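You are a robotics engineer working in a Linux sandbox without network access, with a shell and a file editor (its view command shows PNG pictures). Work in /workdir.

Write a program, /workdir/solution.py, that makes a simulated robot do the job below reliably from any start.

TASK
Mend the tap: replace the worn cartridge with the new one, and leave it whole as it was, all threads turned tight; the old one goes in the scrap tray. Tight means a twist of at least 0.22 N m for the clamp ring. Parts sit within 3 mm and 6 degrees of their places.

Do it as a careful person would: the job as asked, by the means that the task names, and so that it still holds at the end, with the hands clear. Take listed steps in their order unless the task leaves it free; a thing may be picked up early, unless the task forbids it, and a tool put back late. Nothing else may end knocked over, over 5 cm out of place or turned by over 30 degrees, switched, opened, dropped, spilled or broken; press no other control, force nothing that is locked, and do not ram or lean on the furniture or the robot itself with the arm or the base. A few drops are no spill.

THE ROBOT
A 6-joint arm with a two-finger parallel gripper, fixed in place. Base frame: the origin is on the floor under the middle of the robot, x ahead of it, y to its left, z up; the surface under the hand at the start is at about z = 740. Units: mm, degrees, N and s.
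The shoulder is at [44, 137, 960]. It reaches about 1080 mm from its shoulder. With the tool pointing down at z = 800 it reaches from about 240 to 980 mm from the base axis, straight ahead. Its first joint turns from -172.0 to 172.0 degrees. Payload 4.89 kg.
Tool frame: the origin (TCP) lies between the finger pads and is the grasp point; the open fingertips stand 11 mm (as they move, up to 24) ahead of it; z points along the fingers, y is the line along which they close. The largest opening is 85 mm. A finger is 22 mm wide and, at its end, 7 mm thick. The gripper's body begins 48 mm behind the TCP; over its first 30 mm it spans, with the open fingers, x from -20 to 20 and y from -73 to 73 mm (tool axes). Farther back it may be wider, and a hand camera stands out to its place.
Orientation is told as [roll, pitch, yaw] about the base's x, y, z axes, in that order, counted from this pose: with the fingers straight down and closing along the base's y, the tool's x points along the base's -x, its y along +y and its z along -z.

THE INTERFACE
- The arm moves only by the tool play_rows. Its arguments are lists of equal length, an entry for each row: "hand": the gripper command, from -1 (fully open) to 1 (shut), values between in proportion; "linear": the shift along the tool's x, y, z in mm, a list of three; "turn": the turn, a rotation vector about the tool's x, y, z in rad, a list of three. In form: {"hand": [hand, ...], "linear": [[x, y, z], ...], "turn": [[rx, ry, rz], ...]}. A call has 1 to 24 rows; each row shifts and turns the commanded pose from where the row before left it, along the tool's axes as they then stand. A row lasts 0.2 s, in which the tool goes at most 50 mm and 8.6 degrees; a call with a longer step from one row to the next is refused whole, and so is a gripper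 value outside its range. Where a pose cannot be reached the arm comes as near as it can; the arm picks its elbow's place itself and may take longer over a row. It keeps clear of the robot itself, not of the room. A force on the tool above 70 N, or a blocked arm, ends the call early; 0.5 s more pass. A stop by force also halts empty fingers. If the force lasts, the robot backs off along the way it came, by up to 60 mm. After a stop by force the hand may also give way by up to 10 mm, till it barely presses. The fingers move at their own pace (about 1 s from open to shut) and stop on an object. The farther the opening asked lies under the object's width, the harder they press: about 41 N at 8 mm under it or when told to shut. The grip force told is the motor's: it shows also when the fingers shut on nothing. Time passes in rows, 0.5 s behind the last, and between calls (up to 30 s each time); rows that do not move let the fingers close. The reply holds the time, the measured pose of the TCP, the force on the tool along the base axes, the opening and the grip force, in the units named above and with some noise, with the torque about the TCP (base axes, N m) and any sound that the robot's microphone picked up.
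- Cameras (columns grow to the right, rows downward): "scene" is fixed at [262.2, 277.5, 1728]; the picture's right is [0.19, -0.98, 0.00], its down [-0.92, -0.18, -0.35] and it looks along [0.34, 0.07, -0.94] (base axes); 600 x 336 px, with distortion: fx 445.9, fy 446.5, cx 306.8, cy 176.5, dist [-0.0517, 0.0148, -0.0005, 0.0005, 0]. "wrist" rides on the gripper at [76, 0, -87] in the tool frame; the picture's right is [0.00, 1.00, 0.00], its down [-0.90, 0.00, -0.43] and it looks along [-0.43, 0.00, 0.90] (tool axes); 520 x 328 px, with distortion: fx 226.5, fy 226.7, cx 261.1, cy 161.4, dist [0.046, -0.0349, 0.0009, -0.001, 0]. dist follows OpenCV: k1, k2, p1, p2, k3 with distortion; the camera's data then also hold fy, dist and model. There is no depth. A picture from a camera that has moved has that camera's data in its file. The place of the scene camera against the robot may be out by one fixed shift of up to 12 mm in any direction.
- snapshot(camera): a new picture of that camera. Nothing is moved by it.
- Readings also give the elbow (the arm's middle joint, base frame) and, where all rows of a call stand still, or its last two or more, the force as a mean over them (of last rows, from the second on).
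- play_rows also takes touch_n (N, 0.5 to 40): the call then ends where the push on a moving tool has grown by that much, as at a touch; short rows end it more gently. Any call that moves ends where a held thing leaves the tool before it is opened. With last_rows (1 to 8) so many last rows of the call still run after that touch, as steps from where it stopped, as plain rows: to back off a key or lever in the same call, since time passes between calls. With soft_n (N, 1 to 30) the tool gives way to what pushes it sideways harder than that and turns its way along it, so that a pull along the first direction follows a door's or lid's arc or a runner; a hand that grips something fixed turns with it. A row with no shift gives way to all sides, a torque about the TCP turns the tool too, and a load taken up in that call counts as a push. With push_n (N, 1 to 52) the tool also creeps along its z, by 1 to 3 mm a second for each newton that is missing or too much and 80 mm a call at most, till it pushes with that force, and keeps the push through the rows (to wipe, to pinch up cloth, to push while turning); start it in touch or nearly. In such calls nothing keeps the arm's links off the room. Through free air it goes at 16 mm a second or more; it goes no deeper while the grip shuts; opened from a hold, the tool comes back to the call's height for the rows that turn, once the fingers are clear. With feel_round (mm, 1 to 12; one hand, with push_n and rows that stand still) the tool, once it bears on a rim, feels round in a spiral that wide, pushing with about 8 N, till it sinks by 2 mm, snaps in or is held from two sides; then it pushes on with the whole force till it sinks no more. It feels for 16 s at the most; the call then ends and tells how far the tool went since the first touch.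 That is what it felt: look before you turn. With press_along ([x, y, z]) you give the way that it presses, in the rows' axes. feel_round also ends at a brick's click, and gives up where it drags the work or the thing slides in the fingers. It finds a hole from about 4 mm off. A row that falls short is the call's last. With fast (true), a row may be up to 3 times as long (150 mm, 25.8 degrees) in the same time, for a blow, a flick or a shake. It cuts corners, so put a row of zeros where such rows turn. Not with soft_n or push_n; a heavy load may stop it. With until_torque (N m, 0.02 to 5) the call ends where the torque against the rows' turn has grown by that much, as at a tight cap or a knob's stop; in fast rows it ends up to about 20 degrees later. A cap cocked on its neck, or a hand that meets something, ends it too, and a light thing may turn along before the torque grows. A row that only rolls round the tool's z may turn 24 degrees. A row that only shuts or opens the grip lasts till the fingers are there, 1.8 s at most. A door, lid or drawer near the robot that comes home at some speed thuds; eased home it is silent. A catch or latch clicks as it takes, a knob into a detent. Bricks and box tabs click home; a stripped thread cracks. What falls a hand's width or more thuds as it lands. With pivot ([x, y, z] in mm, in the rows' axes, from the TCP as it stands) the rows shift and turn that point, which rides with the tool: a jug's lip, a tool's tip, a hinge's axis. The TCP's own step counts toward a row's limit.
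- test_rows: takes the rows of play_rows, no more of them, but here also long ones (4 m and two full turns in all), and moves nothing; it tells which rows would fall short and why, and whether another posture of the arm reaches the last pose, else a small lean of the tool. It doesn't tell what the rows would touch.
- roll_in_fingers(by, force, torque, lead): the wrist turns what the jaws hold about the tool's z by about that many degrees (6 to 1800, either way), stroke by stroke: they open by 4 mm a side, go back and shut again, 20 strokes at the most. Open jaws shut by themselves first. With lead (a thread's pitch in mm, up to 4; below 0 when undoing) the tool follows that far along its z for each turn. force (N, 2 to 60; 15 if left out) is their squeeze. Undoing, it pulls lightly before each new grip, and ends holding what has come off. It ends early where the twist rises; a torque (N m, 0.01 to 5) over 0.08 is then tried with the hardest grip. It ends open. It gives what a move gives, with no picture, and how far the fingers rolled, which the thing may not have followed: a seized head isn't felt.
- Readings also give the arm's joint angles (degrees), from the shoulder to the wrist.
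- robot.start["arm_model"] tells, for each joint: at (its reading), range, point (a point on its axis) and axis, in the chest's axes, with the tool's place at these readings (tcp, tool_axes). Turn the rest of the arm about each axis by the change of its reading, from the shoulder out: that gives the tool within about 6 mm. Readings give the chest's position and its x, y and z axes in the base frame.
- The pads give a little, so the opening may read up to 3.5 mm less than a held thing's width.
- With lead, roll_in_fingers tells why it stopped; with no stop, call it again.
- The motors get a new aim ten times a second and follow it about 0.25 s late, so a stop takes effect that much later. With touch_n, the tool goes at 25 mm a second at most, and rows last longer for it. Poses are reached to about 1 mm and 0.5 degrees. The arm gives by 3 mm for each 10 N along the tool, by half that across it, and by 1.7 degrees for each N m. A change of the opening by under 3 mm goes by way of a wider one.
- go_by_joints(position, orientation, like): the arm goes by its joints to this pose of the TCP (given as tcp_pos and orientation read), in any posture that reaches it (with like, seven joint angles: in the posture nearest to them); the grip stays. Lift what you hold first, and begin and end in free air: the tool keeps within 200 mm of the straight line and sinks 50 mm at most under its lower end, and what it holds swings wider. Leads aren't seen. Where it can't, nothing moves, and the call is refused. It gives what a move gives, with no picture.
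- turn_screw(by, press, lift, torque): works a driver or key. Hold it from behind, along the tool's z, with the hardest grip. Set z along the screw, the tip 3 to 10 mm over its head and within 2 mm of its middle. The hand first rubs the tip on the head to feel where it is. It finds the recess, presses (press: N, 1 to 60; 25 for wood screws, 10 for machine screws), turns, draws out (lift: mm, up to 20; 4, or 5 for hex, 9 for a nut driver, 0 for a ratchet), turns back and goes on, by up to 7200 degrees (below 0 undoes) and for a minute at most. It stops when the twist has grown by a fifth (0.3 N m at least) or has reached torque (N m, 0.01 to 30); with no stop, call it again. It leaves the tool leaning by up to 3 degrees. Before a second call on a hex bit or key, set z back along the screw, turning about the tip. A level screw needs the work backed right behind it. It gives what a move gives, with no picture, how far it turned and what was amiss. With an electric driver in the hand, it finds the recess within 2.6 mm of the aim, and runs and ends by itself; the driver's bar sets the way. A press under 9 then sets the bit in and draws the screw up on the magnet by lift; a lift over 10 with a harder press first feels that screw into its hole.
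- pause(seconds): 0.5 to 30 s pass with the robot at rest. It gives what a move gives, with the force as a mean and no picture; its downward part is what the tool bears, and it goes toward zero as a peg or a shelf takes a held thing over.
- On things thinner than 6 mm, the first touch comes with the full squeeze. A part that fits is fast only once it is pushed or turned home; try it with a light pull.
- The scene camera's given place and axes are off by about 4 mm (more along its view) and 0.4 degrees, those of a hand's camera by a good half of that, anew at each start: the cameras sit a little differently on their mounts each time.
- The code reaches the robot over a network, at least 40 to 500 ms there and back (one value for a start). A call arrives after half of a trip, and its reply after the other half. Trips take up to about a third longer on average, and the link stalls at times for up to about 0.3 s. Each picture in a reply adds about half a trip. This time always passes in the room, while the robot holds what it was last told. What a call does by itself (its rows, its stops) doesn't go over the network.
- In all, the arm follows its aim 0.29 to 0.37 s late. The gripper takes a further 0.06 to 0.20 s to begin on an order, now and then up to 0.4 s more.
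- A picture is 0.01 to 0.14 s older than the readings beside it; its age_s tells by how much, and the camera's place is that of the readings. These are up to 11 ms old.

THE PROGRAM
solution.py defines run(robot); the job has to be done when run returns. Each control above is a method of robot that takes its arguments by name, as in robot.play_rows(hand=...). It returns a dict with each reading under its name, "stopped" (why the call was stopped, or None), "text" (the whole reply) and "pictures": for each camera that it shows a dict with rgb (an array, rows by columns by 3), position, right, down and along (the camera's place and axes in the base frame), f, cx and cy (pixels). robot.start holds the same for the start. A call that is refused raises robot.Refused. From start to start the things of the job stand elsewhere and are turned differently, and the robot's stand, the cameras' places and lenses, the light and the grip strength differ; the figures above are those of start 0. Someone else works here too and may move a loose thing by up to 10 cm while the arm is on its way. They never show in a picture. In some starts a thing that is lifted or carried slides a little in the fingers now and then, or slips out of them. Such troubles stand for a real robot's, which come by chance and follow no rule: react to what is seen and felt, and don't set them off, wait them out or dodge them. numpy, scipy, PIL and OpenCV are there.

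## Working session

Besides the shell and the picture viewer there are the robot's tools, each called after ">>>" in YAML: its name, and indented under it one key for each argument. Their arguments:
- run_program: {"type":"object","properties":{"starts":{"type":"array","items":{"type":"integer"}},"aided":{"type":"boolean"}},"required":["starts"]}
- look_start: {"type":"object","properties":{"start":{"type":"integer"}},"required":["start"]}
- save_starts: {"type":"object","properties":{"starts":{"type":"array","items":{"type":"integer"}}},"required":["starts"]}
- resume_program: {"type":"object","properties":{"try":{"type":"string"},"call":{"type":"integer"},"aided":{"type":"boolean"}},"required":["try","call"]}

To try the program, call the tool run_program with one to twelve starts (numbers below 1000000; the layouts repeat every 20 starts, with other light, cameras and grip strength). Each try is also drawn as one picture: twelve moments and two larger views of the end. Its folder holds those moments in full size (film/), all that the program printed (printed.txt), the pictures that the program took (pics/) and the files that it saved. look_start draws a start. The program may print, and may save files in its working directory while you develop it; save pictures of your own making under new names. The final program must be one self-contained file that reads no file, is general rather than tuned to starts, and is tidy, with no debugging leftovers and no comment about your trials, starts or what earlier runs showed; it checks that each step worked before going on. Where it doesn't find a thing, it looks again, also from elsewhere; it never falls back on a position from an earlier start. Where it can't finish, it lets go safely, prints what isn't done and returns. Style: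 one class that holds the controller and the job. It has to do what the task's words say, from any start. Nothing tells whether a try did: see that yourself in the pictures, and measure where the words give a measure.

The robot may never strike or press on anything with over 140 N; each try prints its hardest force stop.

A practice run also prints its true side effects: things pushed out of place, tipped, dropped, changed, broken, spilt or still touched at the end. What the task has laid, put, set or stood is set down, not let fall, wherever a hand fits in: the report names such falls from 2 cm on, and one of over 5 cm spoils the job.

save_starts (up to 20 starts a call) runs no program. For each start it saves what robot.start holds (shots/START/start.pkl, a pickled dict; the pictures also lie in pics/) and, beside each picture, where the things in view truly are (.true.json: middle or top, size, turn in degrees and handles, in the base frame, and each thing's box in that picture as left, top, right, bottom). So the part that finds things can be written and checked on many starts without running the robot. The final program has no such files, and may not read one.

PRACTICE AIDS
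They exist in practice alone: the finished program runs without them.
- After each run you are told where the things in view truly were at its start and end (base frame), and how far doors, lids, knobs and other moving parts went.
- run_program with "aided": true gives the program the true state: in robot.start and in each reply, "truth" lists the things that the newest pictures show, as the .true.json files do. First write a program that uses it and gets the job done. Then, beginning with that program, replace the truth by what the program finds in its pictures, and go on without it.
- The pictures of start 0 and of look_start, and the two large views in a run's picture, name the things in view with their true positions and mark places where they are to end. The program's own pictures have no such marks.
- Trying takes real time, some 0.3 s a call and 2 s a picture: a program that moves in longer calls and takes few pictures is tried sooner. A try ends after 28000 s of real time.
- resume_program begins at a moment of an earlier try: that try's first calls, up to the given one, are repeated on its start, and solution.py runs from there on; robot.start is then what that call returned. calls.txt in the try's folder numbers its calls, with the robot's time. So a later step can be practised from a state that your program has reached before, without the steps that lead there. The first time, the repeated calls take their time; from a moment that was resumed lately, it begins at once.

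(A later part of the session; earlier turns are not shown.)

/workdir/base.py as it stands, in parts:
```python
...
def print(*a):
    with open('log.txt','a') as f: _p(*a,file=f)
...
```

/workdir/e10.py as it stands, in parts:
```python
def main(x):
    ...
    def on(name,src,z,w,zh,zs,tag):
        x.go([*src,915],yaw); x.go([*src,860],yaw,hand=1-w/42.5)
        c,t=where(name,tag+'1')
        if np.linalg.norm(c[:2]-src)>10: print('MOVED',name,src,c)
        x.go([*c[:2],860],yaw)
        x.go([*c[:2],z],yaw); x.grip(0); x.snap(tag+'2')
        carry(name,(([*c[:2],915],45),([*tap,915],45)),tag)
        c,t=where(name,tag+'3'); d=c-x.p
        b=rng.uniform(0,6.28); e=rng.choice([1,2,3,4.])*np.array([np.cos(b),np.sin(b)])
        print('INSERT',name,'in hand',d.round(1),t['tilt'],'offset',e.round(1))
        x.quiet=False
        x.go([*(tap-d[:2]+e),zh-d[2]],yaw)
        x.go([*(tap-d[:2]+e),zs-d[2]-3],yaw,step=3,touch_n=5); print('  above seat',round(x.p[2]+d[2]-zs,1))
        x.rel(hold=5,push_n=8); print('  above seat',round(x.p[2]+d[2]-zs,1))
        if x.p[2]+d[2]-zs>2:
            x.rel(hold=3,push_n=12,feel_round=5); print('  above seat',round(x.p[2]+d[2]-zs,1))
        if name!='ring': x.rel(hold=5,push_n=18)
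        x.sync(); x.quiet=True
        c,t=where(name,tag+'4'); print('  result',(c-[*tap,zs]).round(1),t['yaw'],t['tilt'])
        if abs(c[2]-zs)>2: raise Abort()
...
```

```bash
cd /workdir; for d in runs/013*; do echo "== $d"; grep -E "INSERT|above seat|result|LOST|MOVED|ABORT|roll|truth" $d/log.txt | sed -E "s/roll \{'by': (-?1800).*\['fingers/ROLL \1 /; s/stopped: //; s/the twist at the wrist rose to the torque asked for/TIGHT/; s/it has come off its thread and is still held/OFF/; s/above seat//; s/rolled: //; s/'//g" | tr -d '\n' | sed 's/INSERT/\n  /g; s/  */ /g'; echo; done
```

```text
== runs/013_start22
ROLL -1800 -900.0, strokes: 6]ROLL -1800 -541.0, strokes: 6]ROLL -1800 -180.0, strokes: 2, OFF]MOVED new [562. 253.] [656. 256. 773.]LOST new going to [np.float64(656.0), np.float64(256.0), 915] at [656.6 255.4 914. ]nl truth [(new ca, [654.0, 243.0, 773.0], 149.0, 0), (clamp , [491.0, 610.0, 752.0], -127.0, 0), (dome c, [579.0, 550.0, 756.0], -90.0, 0), (tap le, [457.0, 509.0, 753.0], -90.0, 0), (worn c, [595.0, 91.0, 777.0], -89.0, 0)]ns truth [(new ca, [654.0, 243.0, 773.0], 149.0, 0), (clamp , [491.0, 610.0, 752.0], -127.0, 0), (dome c, [579.0, 550.0, 756.0], -90.0, 0), (tap le, [457.0, 509.0, 753.0], -90.0, 0), (worn c, [595.0, 91.0, 777.0], -89.0, 0)]ABORT
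== runs/013_start23
ROLL -1800 -900.0, strokes: 6]ROLL -1800 -541.0, strokes: 6]ROLL -1800 -497.0, strokes: 8]ABORT
== runs/013_start24
ROLL -1800 -900.0, strokes: 6]ROLL -1800 -540.0, strokes: 4, OFF]
 new in hand [ -0.9 0.4 -29.4] 0 offset [ 0.8 -0.6] 22.3 18.1 0.5 result [-1. 0. 0.] -85.0 1
 ring in hand [ 0.6 0. -9.8] 0 offset [-1.7 -1. ] 0.1 0.1 result [ 0. 0. -0.5] 91.0 0ROLL 1800 1020.0, strokes: 7]ROLL 1800 80.0, strokes: 3, TIGHT]
 dome in hand [ 0.2 0. -10.5] 0 offset [ 1.5 -2.6] 27.2 27.0 -1.1 result [0. 0. 0.] -91.0 0
 lever in hand [-1.6 0.1 -9.6] 0 offset [-0.3 2. ] 11.6 11.4 -0.2 result [-0.5 0.6 0. ] -89.0 0
== runs/013_start25
ROLL -1800 -890.0, strokes: 6]ROLL -1800 -720.0, strokes: 5]ROLL -1800 -521.0, strokes: 8]ABORT
== runs/013_start26
ROLL -1800 -900.0, strokes: 6]ROLL -1800 -618.0, strokes: 6]ROLL -1800 -540.0, strokes: 8]ABORT
== runs/013_start27
ROLL -1800 -890.0, strokes: 6]ROLL -1800 -720.0, strokes: 5]ROLL -1800 -296.0, strokes: 6]ABORT
== runs/013_start28
ROLL -1800 -900.0, strokes: 6]ROLL -1800 -541.0, strokes: 6]ROLL -1800 -181.0, strokes: 5, it turns too hard, or the strokes slip, at about 0.90 N m]ABORT
== runs/013_start29
ROLL -1800 -900.0, strokes: 6]ROLL -1800 -720.0, strokes: 5]ROLL -1800 -182.0, strokes: 5, it turns too hard, or the strokes slip, at about 0.70 N m]ABORT
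== runs/013_start31
ROLL -1800 -890.0, strokes: 6]ROLL -1800 -720.0, strokes: 5]ROLL -1800 -21.0, strokes: 2, it turns too hard, or the strokes slip, at about 1.06 N m]ABORT
== runs/013_start33
LOST dome going to [np.float64(580.0), np.float64(550.0), 779] at [580.3 549.1 786.5]dl truth [(new ca, [514.0, 219.0, 773.0], -79.0, 0), (clamp , [580.0, 400.0, 836.0], -90.0, 0), (dome c, [586.0, 528.0, 756.0], -101.0, 0), (tap le, [456.0, 510.0, 753.0], -90.0, 0), (worn c, [580.0, 400.0, 841.0], -90.0, 0)]ds truth [(new ca, [514.0, 219.0, 773.0], -79.0, 0), (clamp , [580.0, 400.0, 836.0], -90.0, 0), (dome c, [586.0, 528.0, 756.0], -101.0, 0), (tap le, [456.0, 510.0, 753.0], -90.0, 0), (worn c, [580.0, 400.0, 841.0], -90.0, 0)]ABORT
== runs/013_start34
ROLL -1800 -900.0, strokes: 6]ROLL -1800 -721.0, strokes: 7, OFF]
 new in hand [ 0.3 0.6 -28.8] 0 offset [4. 0.3] 23.9 23.8 -1.0 result [1. 0. 0.] 1.0 0
 ring in hand [ -0.3 -0.1 -10.3] 0 offset [0.6 0.8] 0.3 -0.7 result [ 0. 0. -0.5] -124.0 0ROLL 1800 1020.0, strokes: 7]ROLL 1800 89.0, strokes: 3, TIGHT]
 dome in hand [ -0.1 0.5 -10.9] 0 offset [0.1 4. ] 26.9 26.5 -1.8 result [0. 0. 0.] -98.0 0LOST lever going to [np.float64(541.5), np.float64(561.0), 915] at [543.9 562.4 913.5]ll truth [(new ca, [630.0, 450.0, 841.0], 0.0, 0), (dome c, [630.0, 450.0, 837.0], -98.0, 0), (tap le, [508.0, 610.0, 753.0], 112.0, 180), (worn c, [646.0, 207.0, 777.0], -89.0, 0)]ls truth [(new ca, [630.0, 450.0, 841.0], 0.0, 0), (dome c, [630.0, 450.0, 837.0], -98.0, 0), (tap le, [508.0, 610.0, 753.0], 112.0, 180), (worn c, [646.0, 207.0, 777.0], -89.0, 0)]ABORT
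== runs/013_start35
ROLL -1800 -900.0, strokes: 6]ROLL -1800 -721.0, strokes: 7, OFF]
 new in hand [ -0.6 0.4 -27.9] 0 offset [ 3.9 -0.9] 24.2 24.2 -0.1 result [0. 1. 0.] -149.0 0
 ring in hand [ -2.3 -0.4 -11.3] 0 offset [0.3 2. ] 9.1 8.9 -1.0 result [ 0. 0. -0.5] -120.0 0ROLL 1800 1020.0, strokes: 7]ROLL 1800 62.0, strokes: 3, TIGHT]
 dome in hand [ 0.4 0.6 -10.8] 0 offset [ 0.7 -0.7] 26.6 22.9 -1.3 result [0. 0. 0.] -90.0 0
 lever in hand [ -1.1 0.4 -11.5] 3 offset [ 0.3 -2. ] 10.7 10.3 -2.1 result [-0.5 0.2 0. ] -88.0 0
```

```bash
cd /workdir && ls && cat base.py && cat e10.py && ls runs | tail -50
```

```text
base.py
crop.py
e1.py
e10.py
e2.py
e3.py
e4.py
e5.py
e6.py
e7.py
e8.py
e9.py
mont.py
montage.py
pics
runs
shots
solution.py
start0
v
import numpy as np, cv2, pickle, json
from scipy.spatial.transform import Rotation as Rot
R0=np.diag([-1.,1.,-1.])
def ori(r,p,y): return Rot.from_euler('xyz',[r,p,y],degrees=True).as_matrix()@R0
_p=print
def print(*a):
    with open('log.txt','a') as f: _p(*a,file=f)
class Abort(Exception): pass
class X:
    def __init__(s,robot):
        s.r=robot; s.last=robot.start; s.hand=-1.; s.quiet=False; s.sync()
    @property
    def p(s): return np.array(s.last['tcp_pos'],float)
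    @property
    def R(s): return ori(*s.last['orientation'])
    @property
    def e(s):
        r,p,y=s.last['orientation']; j=s.last['joint angles']; g=j[0]-j[6]
        return np.array([r,p,y+360*round((g-y)/360)])
    def sync(s): s.ap=s.p; s.ae=s.e
    def call(s,name,**k):
        o=getattr(s.r,name)(**k)
        if 'tcp_pos' in o: s.last=o
        ex=[l for l in o['text'].split('\n') if not l.startswith(('t:','tcp_pos','orientation','wrist_force','torque:','opening','finger_force','joint','elbow','chest','mean force'))]
        ex=[e.replace('the force on the tool changed by as much as was asked','TOUCH').split('; the commanded')[0][:300] for e in ex]
        if not s.quiet or ex: print(name[:4],{a:b for a,b in k.items() if a not in('hand','linear','turn')} or '',o.get('t'),o.get('tcp_pos'),o.get('orientation'),'F',o.get('mean force',o.get('wrist_force')),'T',o.get('torque'),'w',o.get('opening'),o.get('finger_force'),ex or '')
        if 'out of reach' in o['text']: raise Abort()
        return o
    def go(s,p,yaw=None,pitch=0,step=45,ang=8,hold=0,hand=None,ease=True,**k):
        if hand is not None: s.hand=hand
        e0=s.ae; e1=np.array([0,pitch,e0[2] if yaw is None else yaw]); p0=s.ap; d=np.array(p,float)-p0; D=np.linalg.norm(d)
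        n=int(max(1,np.ceil(D/step),np.ceil(np.linalg.norm(e1-e0)/ang)))
        u=list(np.arange(1,n+1)/n)
        if ease and D/n>6: u=u[:-1]+[1-v/D for v in (14,4,1) if v<D/n*.7]+[1]
        L=[];T=[];Rc=ori(*e0);u0=0
        for v in u:
            Rn=ori(*(e0+(e1-e0)*v))
            L.append((Rc.T@d*(v-u0)).tolist()); T.append(Rot.from_matrix(Rc.T@Rn).as_rotvec().tolist()); Rc=Rn;u0=v
        for i in range(hold): L.append([0,0,0]); T.append([0,0,0])
        for i in range(0,len(L),24):
            o=s.call('play_rows',hand=[s.hand]*len(L[i:i+24]),linear=L[i:i+24],turn=T[i:i+24],**k)
            if o['stopped']: break
        if o['stopped']:
            v=np.clip((s.p-p0)@d/D**2,0,1); s.ap=p0+d*v; s.ae=e0+(e1-e0)*v
            if 'measured one' in o['text']: s.sync()
        else:
            s.errs.append(s.p-p); s.ap=p+.3*(s.p-p); s.ae=e1+.3*(s.e-e1)
        return o
    errs=[]
    def rel(s,lin=(0,0,0),n=1,hold=0,roll=0,**k):
        l=(s.R.T@np.array(lin,float)/n).tolist()
        return s.call('play_rows',hand=[s.hand]*(n+hold),linear=[l]*n+[[0,0,0]]*hold,turn=[[0,0,float(np.radians(roll)/n)]]*n+[[0,0,0]]*hold,**k)
    def grip(s,w,n=1):
        s.hand=float(np.clip(1-2*w/85,-1,1))
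        return s.call('play_rows',hand=[s.hand]*n,linear=[[0,0,0]]*n,turn=[[0,0,0]]*n)
    def snap(s,tag,cam='wrist',only=''):
        o=s.r.snapshot(camera=cam)
        pic=o['pictures'][cam]
        pickle.dump(dict(pic=pic,p=s.p,R=s.R,truth=o.get('truth'),opening=s.last['opening']),open(f'x_{tag}.pkl','wb'))
        cv2.imwrite(f'x_{tag}.png',pic['rgb'][...,::-1])
        if o.get('truth') and only: print(tag,'truth',[(t['name'][:6],t.get('centre'),t['yaw'],t.get('tilt')) for t in o['truth'] if any(w in t['name'] for w in only.split())])
        return o
    def look(s,target,dist,yaw,pitch):
        cam=np.array([76,0,-87.]); al=np.array([-.43,0,.9026])
        return s.go(np.array(target)-ori(0,pitch,yaw)@(cam+dist*al),yaw,pitch,hold=1)
def run(robot):
    try: main(X(robot))
    except Abort: print('ABORT')
    print('err rms',np.sqrt(np.mean(np.square(X.errs),0)).round(2))
def main(x):
    x.quiet=True
    T={t['name']:t for t in x.r.start['truth']}
    tap=np.array(T['dome cover']['centre'][:2]); yaw=T['dome cover']['yaw']+90
    c=np.array(T['new cartridge']['centre'][:2]); tray=np.array(T['mixer scrap']['top'][:2])
    a=np.radians(yaw); M=np.array([[np.cos(a),-np.sin(a)],[np.sin(a),np.cos(a)]])
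    rng=np.random.default_rng(int(abs(x.p.sum()*10+x.r.start['pictures']['scene']['f']*100)))
    spots=[tap+M@v for v in ([-90,110],[0,150],[-90,210],[-180,130],[0,-150],[-100,-150])]
    def truth(name,tag):
        o=x.snap(tag); t=[t for t in o['truth'] if name in t['name']]
        return t[0] if t else None
    def where(name,tag):
        t=truth(name,tag); c=np.array(t['centre'])
        if 'lever' in name: b=np.radians(t['yaw']+90); c[:2]+=33.5*np.array([np.cos(b),np.sin(b)])
        return c,t
    def carry(name,pts,tag):
        for p,st in pts:
            o=x.go(np.array(p,float),yaw,step=st)
            if o['opening']<3 or o['stopped']:
                print('LOST',name,'going to',p,'at',x.p); x.call('pause',seconds=3); x.grip(85); x.go(np.array([*x.p[:2],1080]),yaw); x.snap(tag+'l',only='lever dome cartridge ring'); x.snap(tag+'s','scene',only='lever dome cartridge ring'); raise Abort()
    def off(name,z,dst,zd,w,tag,grip=True):
        if grip: x.go([*tap,915],yaw,hand=1-w/42.5); x.snap(tag+'0'); x.go([*tap,z],yaw); x.grip(0)
        carry(name,(([*tap,915],15),([*dst,915],45),([*dst,zd+12],45)),tag)
        x.go([*dst,zd-8],yaw,step=3,touch_n=4); x.grip(w); x.go([*dst,915],yaw)
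    def on(name,src,z,w,zh,zs,tag):
        x.go([*src,915],yaw); x.go([*src,860],yaw,hand=1-w/42.5)
        c,t=where(name,tag+'1')
        if np.linalg.norm(c[:2]-src)>10: print('MOVED',name,src,c)
        x.go([*c[:2],860],yaw)
        x.go([*c[:2],z],yaw); x.grip(0); x.snap(tag+'2')
        carry(name,(([*c[:2],915],45),([*tap,915],45)),tag)
        c,t=where(name,tag+'3'); d=c-x.p
        b=rng.uniform(0,6.28); e=rng.choice([1,2,3,4.])*np.array([np.cos(b),np.sin(b)])
        print('INSERT',name,'in hand',d.round(1),t['tilt'],'offset',e.round(1))
        x.quiet=False
        x.go([*(tap-d[:2]+e),zh-d[2]],yaw)
        x.go([*(tap-d[:2]+e),zs-d[2]-3],yaw,step=3,touch_n=5); print('  above seat',round(x.p[2]+d[2]-zs,1))
        x.rel(hold=5,push_n=8); print('  above seat',round(x.p[2]+d[2]-zs,1))
        if x.p[2]+d[2]-zs>2:
            x.rel(hold=3,push_n=12,feel_round=5); print('  above seat',round(x.p[2]+d[2]-zs,1))
        if name!='ring': x.rel(hold=5,push_n=18)
        x.sync(); x.quiet=True
        c,t=where(name,tag+'4'); print('  result',(c-[*tap,zs]).round(1),t['yaw'],t['tilt'])
        if abs(c[2]-zs)>2: raise Abort()
    x.go([*x.p[:2],1080],0); x.go([*tap,1080],yaw); x.snap('h0')
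    for i,(dy,pi,dist) in enumerate(((0,0,190),(-80,0,190),(80,0,190),(0,25,190),(0,-20,190))):
        x.look([*tap,830],dist,yaw+dy,pi); x.snap(f'v{i}')
    x.go([*tap,930],yaw)
    off('lever',884,spots[0],763,62,'l'); off('dome',847,spots[1],767,76,'d')
    x.go([*tap,915],yaw); x.snap('r0'); x.go([*tap,847],yaw); x.grip(0)
    for i in range(3):
        o=x.call('roll_in_fingers',by=-1800,force=40,lead=-1.5); x.sync(); x.hand=1.
        if 'stopped' in o['text']: break
    if 'come off' not in o['text']: raise Abort()
    x.go(x.p+[0,0,30],step=10)
    off('ring',0,spots[2],764,70,'r',False)
    t=truth('mixer scrap','t0'); tray=np.array(t['top'][:2]) if t else tray
    off('worn',870,tray,806,45,'w')
    on('new',c,802,45,873,841,'n'); x.grip(45); x.go([*tap,915],yaw)
    on('ring',spots[2],764,70,890,840.5,'r')
    for i in range(3):
        o=x.call('roll_in_fingers',by=1800,force=25,lead=1.5,torque=.4); x.sync(); x.hand=-.7
        if 'stopped' in o['text']: break
    print(truth('ring','r5'))
    x.go([*tap,915]); x.go([*tap,915],yaw)
    on('dome',spots[1],767,76,895,837,'d'); x.grip(76); x.go([*tap,915],yaw)
    on('lever',spots[0],763,62,892,874,'l'); x.grip(62); x.go([*tap,930],yaw); x.snap('z')
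002_start0
003_start0
004_start0
005_start0
006_start0
007_start0
008_start0
009_start0
010_start1
010_start10
010_start11
010_start12
010_start2
010_start3
010_start4
010_start5
010_start6
010_start7
010_start8
010_start9
011_start7
012_start13
012_start14
012_start15
012_start16
012_start17
012_start18
012_start19
012_start20
012_start21
012_start22
012_start27
012_start40
013_start22
013_start23
013_start24
013_start25
013_start26
013_start27
013_start28
013_start29
013_start31
013_start33
013_start34
013_start35
```

```bash
cd /workdir && cat mont.py crop.py && ls shots/0 shots/0/pics && cat shots/0/pics/*wrist.true.json && cat shots/0/pics/000_wrist.json; python3 -c "
import pickle
d=pickle.load(open('shots/0/start.pkl','rb'))
for k,v in d.items():
    if k!='pictures': print(k, v)
for k,v in d['pictures'].items():
    print(k,{a:b for a,b in v.items() if a!='rgb'})
"
```

```text
import sys,cv2,numpy as np
out=sys.argv[1]; c=int(sys.argv[2]); sc=float(sys.argv[3]); fs=sys.argv[4:]
l=[cv2.imread(f) for f in fs]
h,w=l[0].shape[:2]
l=[cv2.resize(i,(int(w*sc),int(h*sc)),interpolation=cv2.INTER_CUBIC) for i in l]
for i,f in zip(l,fs): cv2.putText(i,f.split('/')[-1],(5,15),0,.5,(0,255,255),1)
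while len(l)%c: l.append(np.zeros_like(l[0]))
cv2.imwrite(out,np.vstack([np.hstack(l[i:i+c]) for i in range(0,len(l),c)]))
import sys,cv2,numpy as np
# out scale cols  file:x0,y0,x1,y1 ...
out=sys.argv[1]; sc=float(sys.argv[2]); c=int(sys.argv[3]); l=[]
for a in sys.argv[4:]:
    f,b=a.split(':'); x0,y0,x1,y1=map(int,b.split(','))
    i=cv2.imread(f)[y0:y1,x0:x1].astype(float); i=(255*(i/255)**.75).astype(np.uint8)
    i=cv2.resize(i,None,fx=sc,fy=sc,interpolation=cv2.INTER_CUBIC); cv2.putText(i,f.split('/')[-1],(5,15),0,.5,(0,255,255),1); l.append(i)
H=max(i.shape[0] for i in l);W=max(i.shape[1] for i in l)
l=[np.pad(i,((0,H-i.shape[0]),(0,W-i.shape[1]),(0,0))) for i in l]
while len(l)%c: l.append(np.zeros_like(l[0]))
cv2.imwrite(out,np.vstack([np.hstack(l[i:i+c]) for i in range(0,len(l),c)]))
shots/0:
pics
start.pkl

shots/0/pics:
000_scene.json
000_scene.png
000_scene.true.json
000_wrist.json
000_wrist.png
000_wrist.true.json
{"time_s": 0.0, "things": [{"name": "new cartridge", "centre": [598.0, 253.0, 773.0], "size": [35.0, 35.0, 66.0], "yaw": -26.0, "tilt": 0, "foot_top_z": [740.0, 806.0], "box": [283, 141, 301, 162]}, {"name": "dome cover", "centre": [580.0, 450.0, 837.0], "size": [56.0, 56.0, 33.0], "yaw": -90.0, "tilt": 0, "foot_top_z": [820.0, 853.0], "box": [384, 141, 419, 175]}, {"name": "tap lever", "centre": [546.0, 450.0, 874.0], "size": [42.0, 109.0, 26.0], "yaw": -90.0, "tilt": 0, "foot_top_z": [861.0, 887.0], "box": [400, 118, 443, 182]}, {"name": "mixer scrap", "top": [595.0, 140.0, 744.0], "size": [124.0, 94.0], "yaw": -90.0}, {"name": "scrap tray", "centre": [595.0, 140.0, 755.0], "size": [130.0, 100.0, 30.0], "yaw": -90.0, "tilt": 0, "foot_top_z": [740.0, 770.0], "box": [207, 126, 270, 172]}]}{"position": [405.6, 185.6, 1218.2], "right": [-0.0003, 1.0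, 0.001], "down": [0.9026, -0.0001, 0.4305], "along": [0.4305, 0.0011, -0.9026], "f": 226.5, "cx": 261.1, "cy": 161.4, "fy": 226.7, "dist": [0.046, -0.0349, 0.0009, -0.001, 0], "model": "radial", "age_s": 0.024}stopped None
text t: 0.0
tcp_pos: [482.0, 184.4, 1130.9]
orientation: [0.0, 0.0, 0.0]
wrist_force: [-0.2, 0.1, 0.1]
torque: [0.0, 0.04, -0.01]
opening: 85.4
finger_force: 0.1
joint angles: [6.7, -6.9, 0.0, 98.2, 91.3, 90.0, 6.7]
elbow: [9.9, -1.8, 1379.6]
chest position: [0.1, 0.1, 960.2]
chest axes: [[1.0, 0.0, 0.0], [0.0, 1.0, 0.0], [0.0, 0.0, 1.0]]
t 0.0
tcp_pos [482.0, 184.4, 1130.9]
orientation [0.0, 0.0, 0.0]
wrist_force [-0.2, 0.1, 0.1]
torque [0.0, 0.04, -0.01]
opening 85.4
finger_force 0.1
joint angles [6.7, -6.9, 0.0, 98.2, 91.3, 90.0, 6.7]
elbow [9.9, -1.8, 1379.6]
chest position [0.1, 0.1, 960.2]
chest axes [[1.0, 0.0, 0.0], [0.0, 1.0, 0.0], [0.0, 0.0, 1.0]]
arm_model {'at': [6.7, -6.92, 0.0, 98.23, 91.33, 90.01, 6.68], 'range': [[-170.0, 170.0], [-95.0, 112.0], [0.0, 0.0], [2.0, 164.0], [-66.0, 273.0], [-170.0, 170.0], [-175.0, 175.0]], 'point': [[60.0, 0.0, 0.0], [43.9, 137.1, 0.0], [43.9, 137.1, 0.0], [8.3, 1.0, 421.9], [397.5, 46.7, 413.0], [382.7, 172.8, 413.0], [482.1, 184.4, 313.0]], 'axis': [[0.0, 0.0, 1.0], [-0.1166, 0.9932, 0.0], [0.0, 0.0, 0.0], [-0.1166, 0.9932, 0.0], [0.1166, -0.9932, 0.0], [-0.9932, -0.1166, -0.0004], [0.0004, -0.0002, -1.0]], 'slides': [False, False, False, False, False, False, False], 'tcp': [482.1, 184.4, 171.0], 'tool_axes': [[-1.0, -0.0003, -0.0004], [-0.0003, 1.0, -0.0002], [0.0004, -0.0002, -1.0]]}
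scene {'position': array([ 262.2,  277.5, 1728. ]), 'right': array([ 0.1912, -0.9815,  0.    ]), 'down': array([-0.9207, -0.1794, -0.3465]), 'along': array([ 0.3401,  0.0663, -0.9381]), 'f': 445.9, 'cx': 306.8, 'cy': 176.5, 'fy': 446.5, 'dist': array([-0.0517,  0.0148, -0.0005,  0.0005,  0.    ]), 'model': 'radial', 'age_s': 0.121}
wrist {'position': array([ 405.6,  185.6, 1218.2]), 'right': array([-3.e-04,  1.e+00,  1.e-03]), 'down': array([ 9.026e-01, -1.000e-04,  4.305e-01]), 'along': array([ 0.4305,  0.0011, -0.9026]), 'f': 226.5, 'cx': 261.1, 'cy': 161.4, 'fy': 226.7, 'dist': array([ 0.046 , -0.0349,  0.0009, -0.001 ,  0.    ]), 'model': 'radial', 'age_s': 0.024}
```

```bash
cd /workdir && python3 mont.py v/a.png 3 1.2 runs/013_start24/x_h0.png runs/013_start24/x_v0.png runs/013_start24/x_v1.png runs/013_start24/x_v2.png runs/013_start24/x_v3.png runs/013_start24/x_v4.png runs/013_start24/x_l0.png runs/013_start24/x_d0.png runs/013_start24/x_r0.png runs/013_start24/x_w0.png runs/013_start24/x_t0.png runs/013_start24/x_n1.png; python3 mont.py v/b.png 3 1.2 runs/013_start24/x_n2.png runs/013_start24/x_n3.png runs/013_start24/x_n4.png runs/013_start24/x_r1.png runs/013_start24/x_r3.png runs/013_start24/x_r4.png runs/013_start24/x_d1.png runs/013_start24/x_d3.png runs/013_start24/x_d4.png runs/013_start24/x_l1.png runs/013_start24/x_l3.png runs/013_start24/x_z.png
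```

```text
(no output)
```

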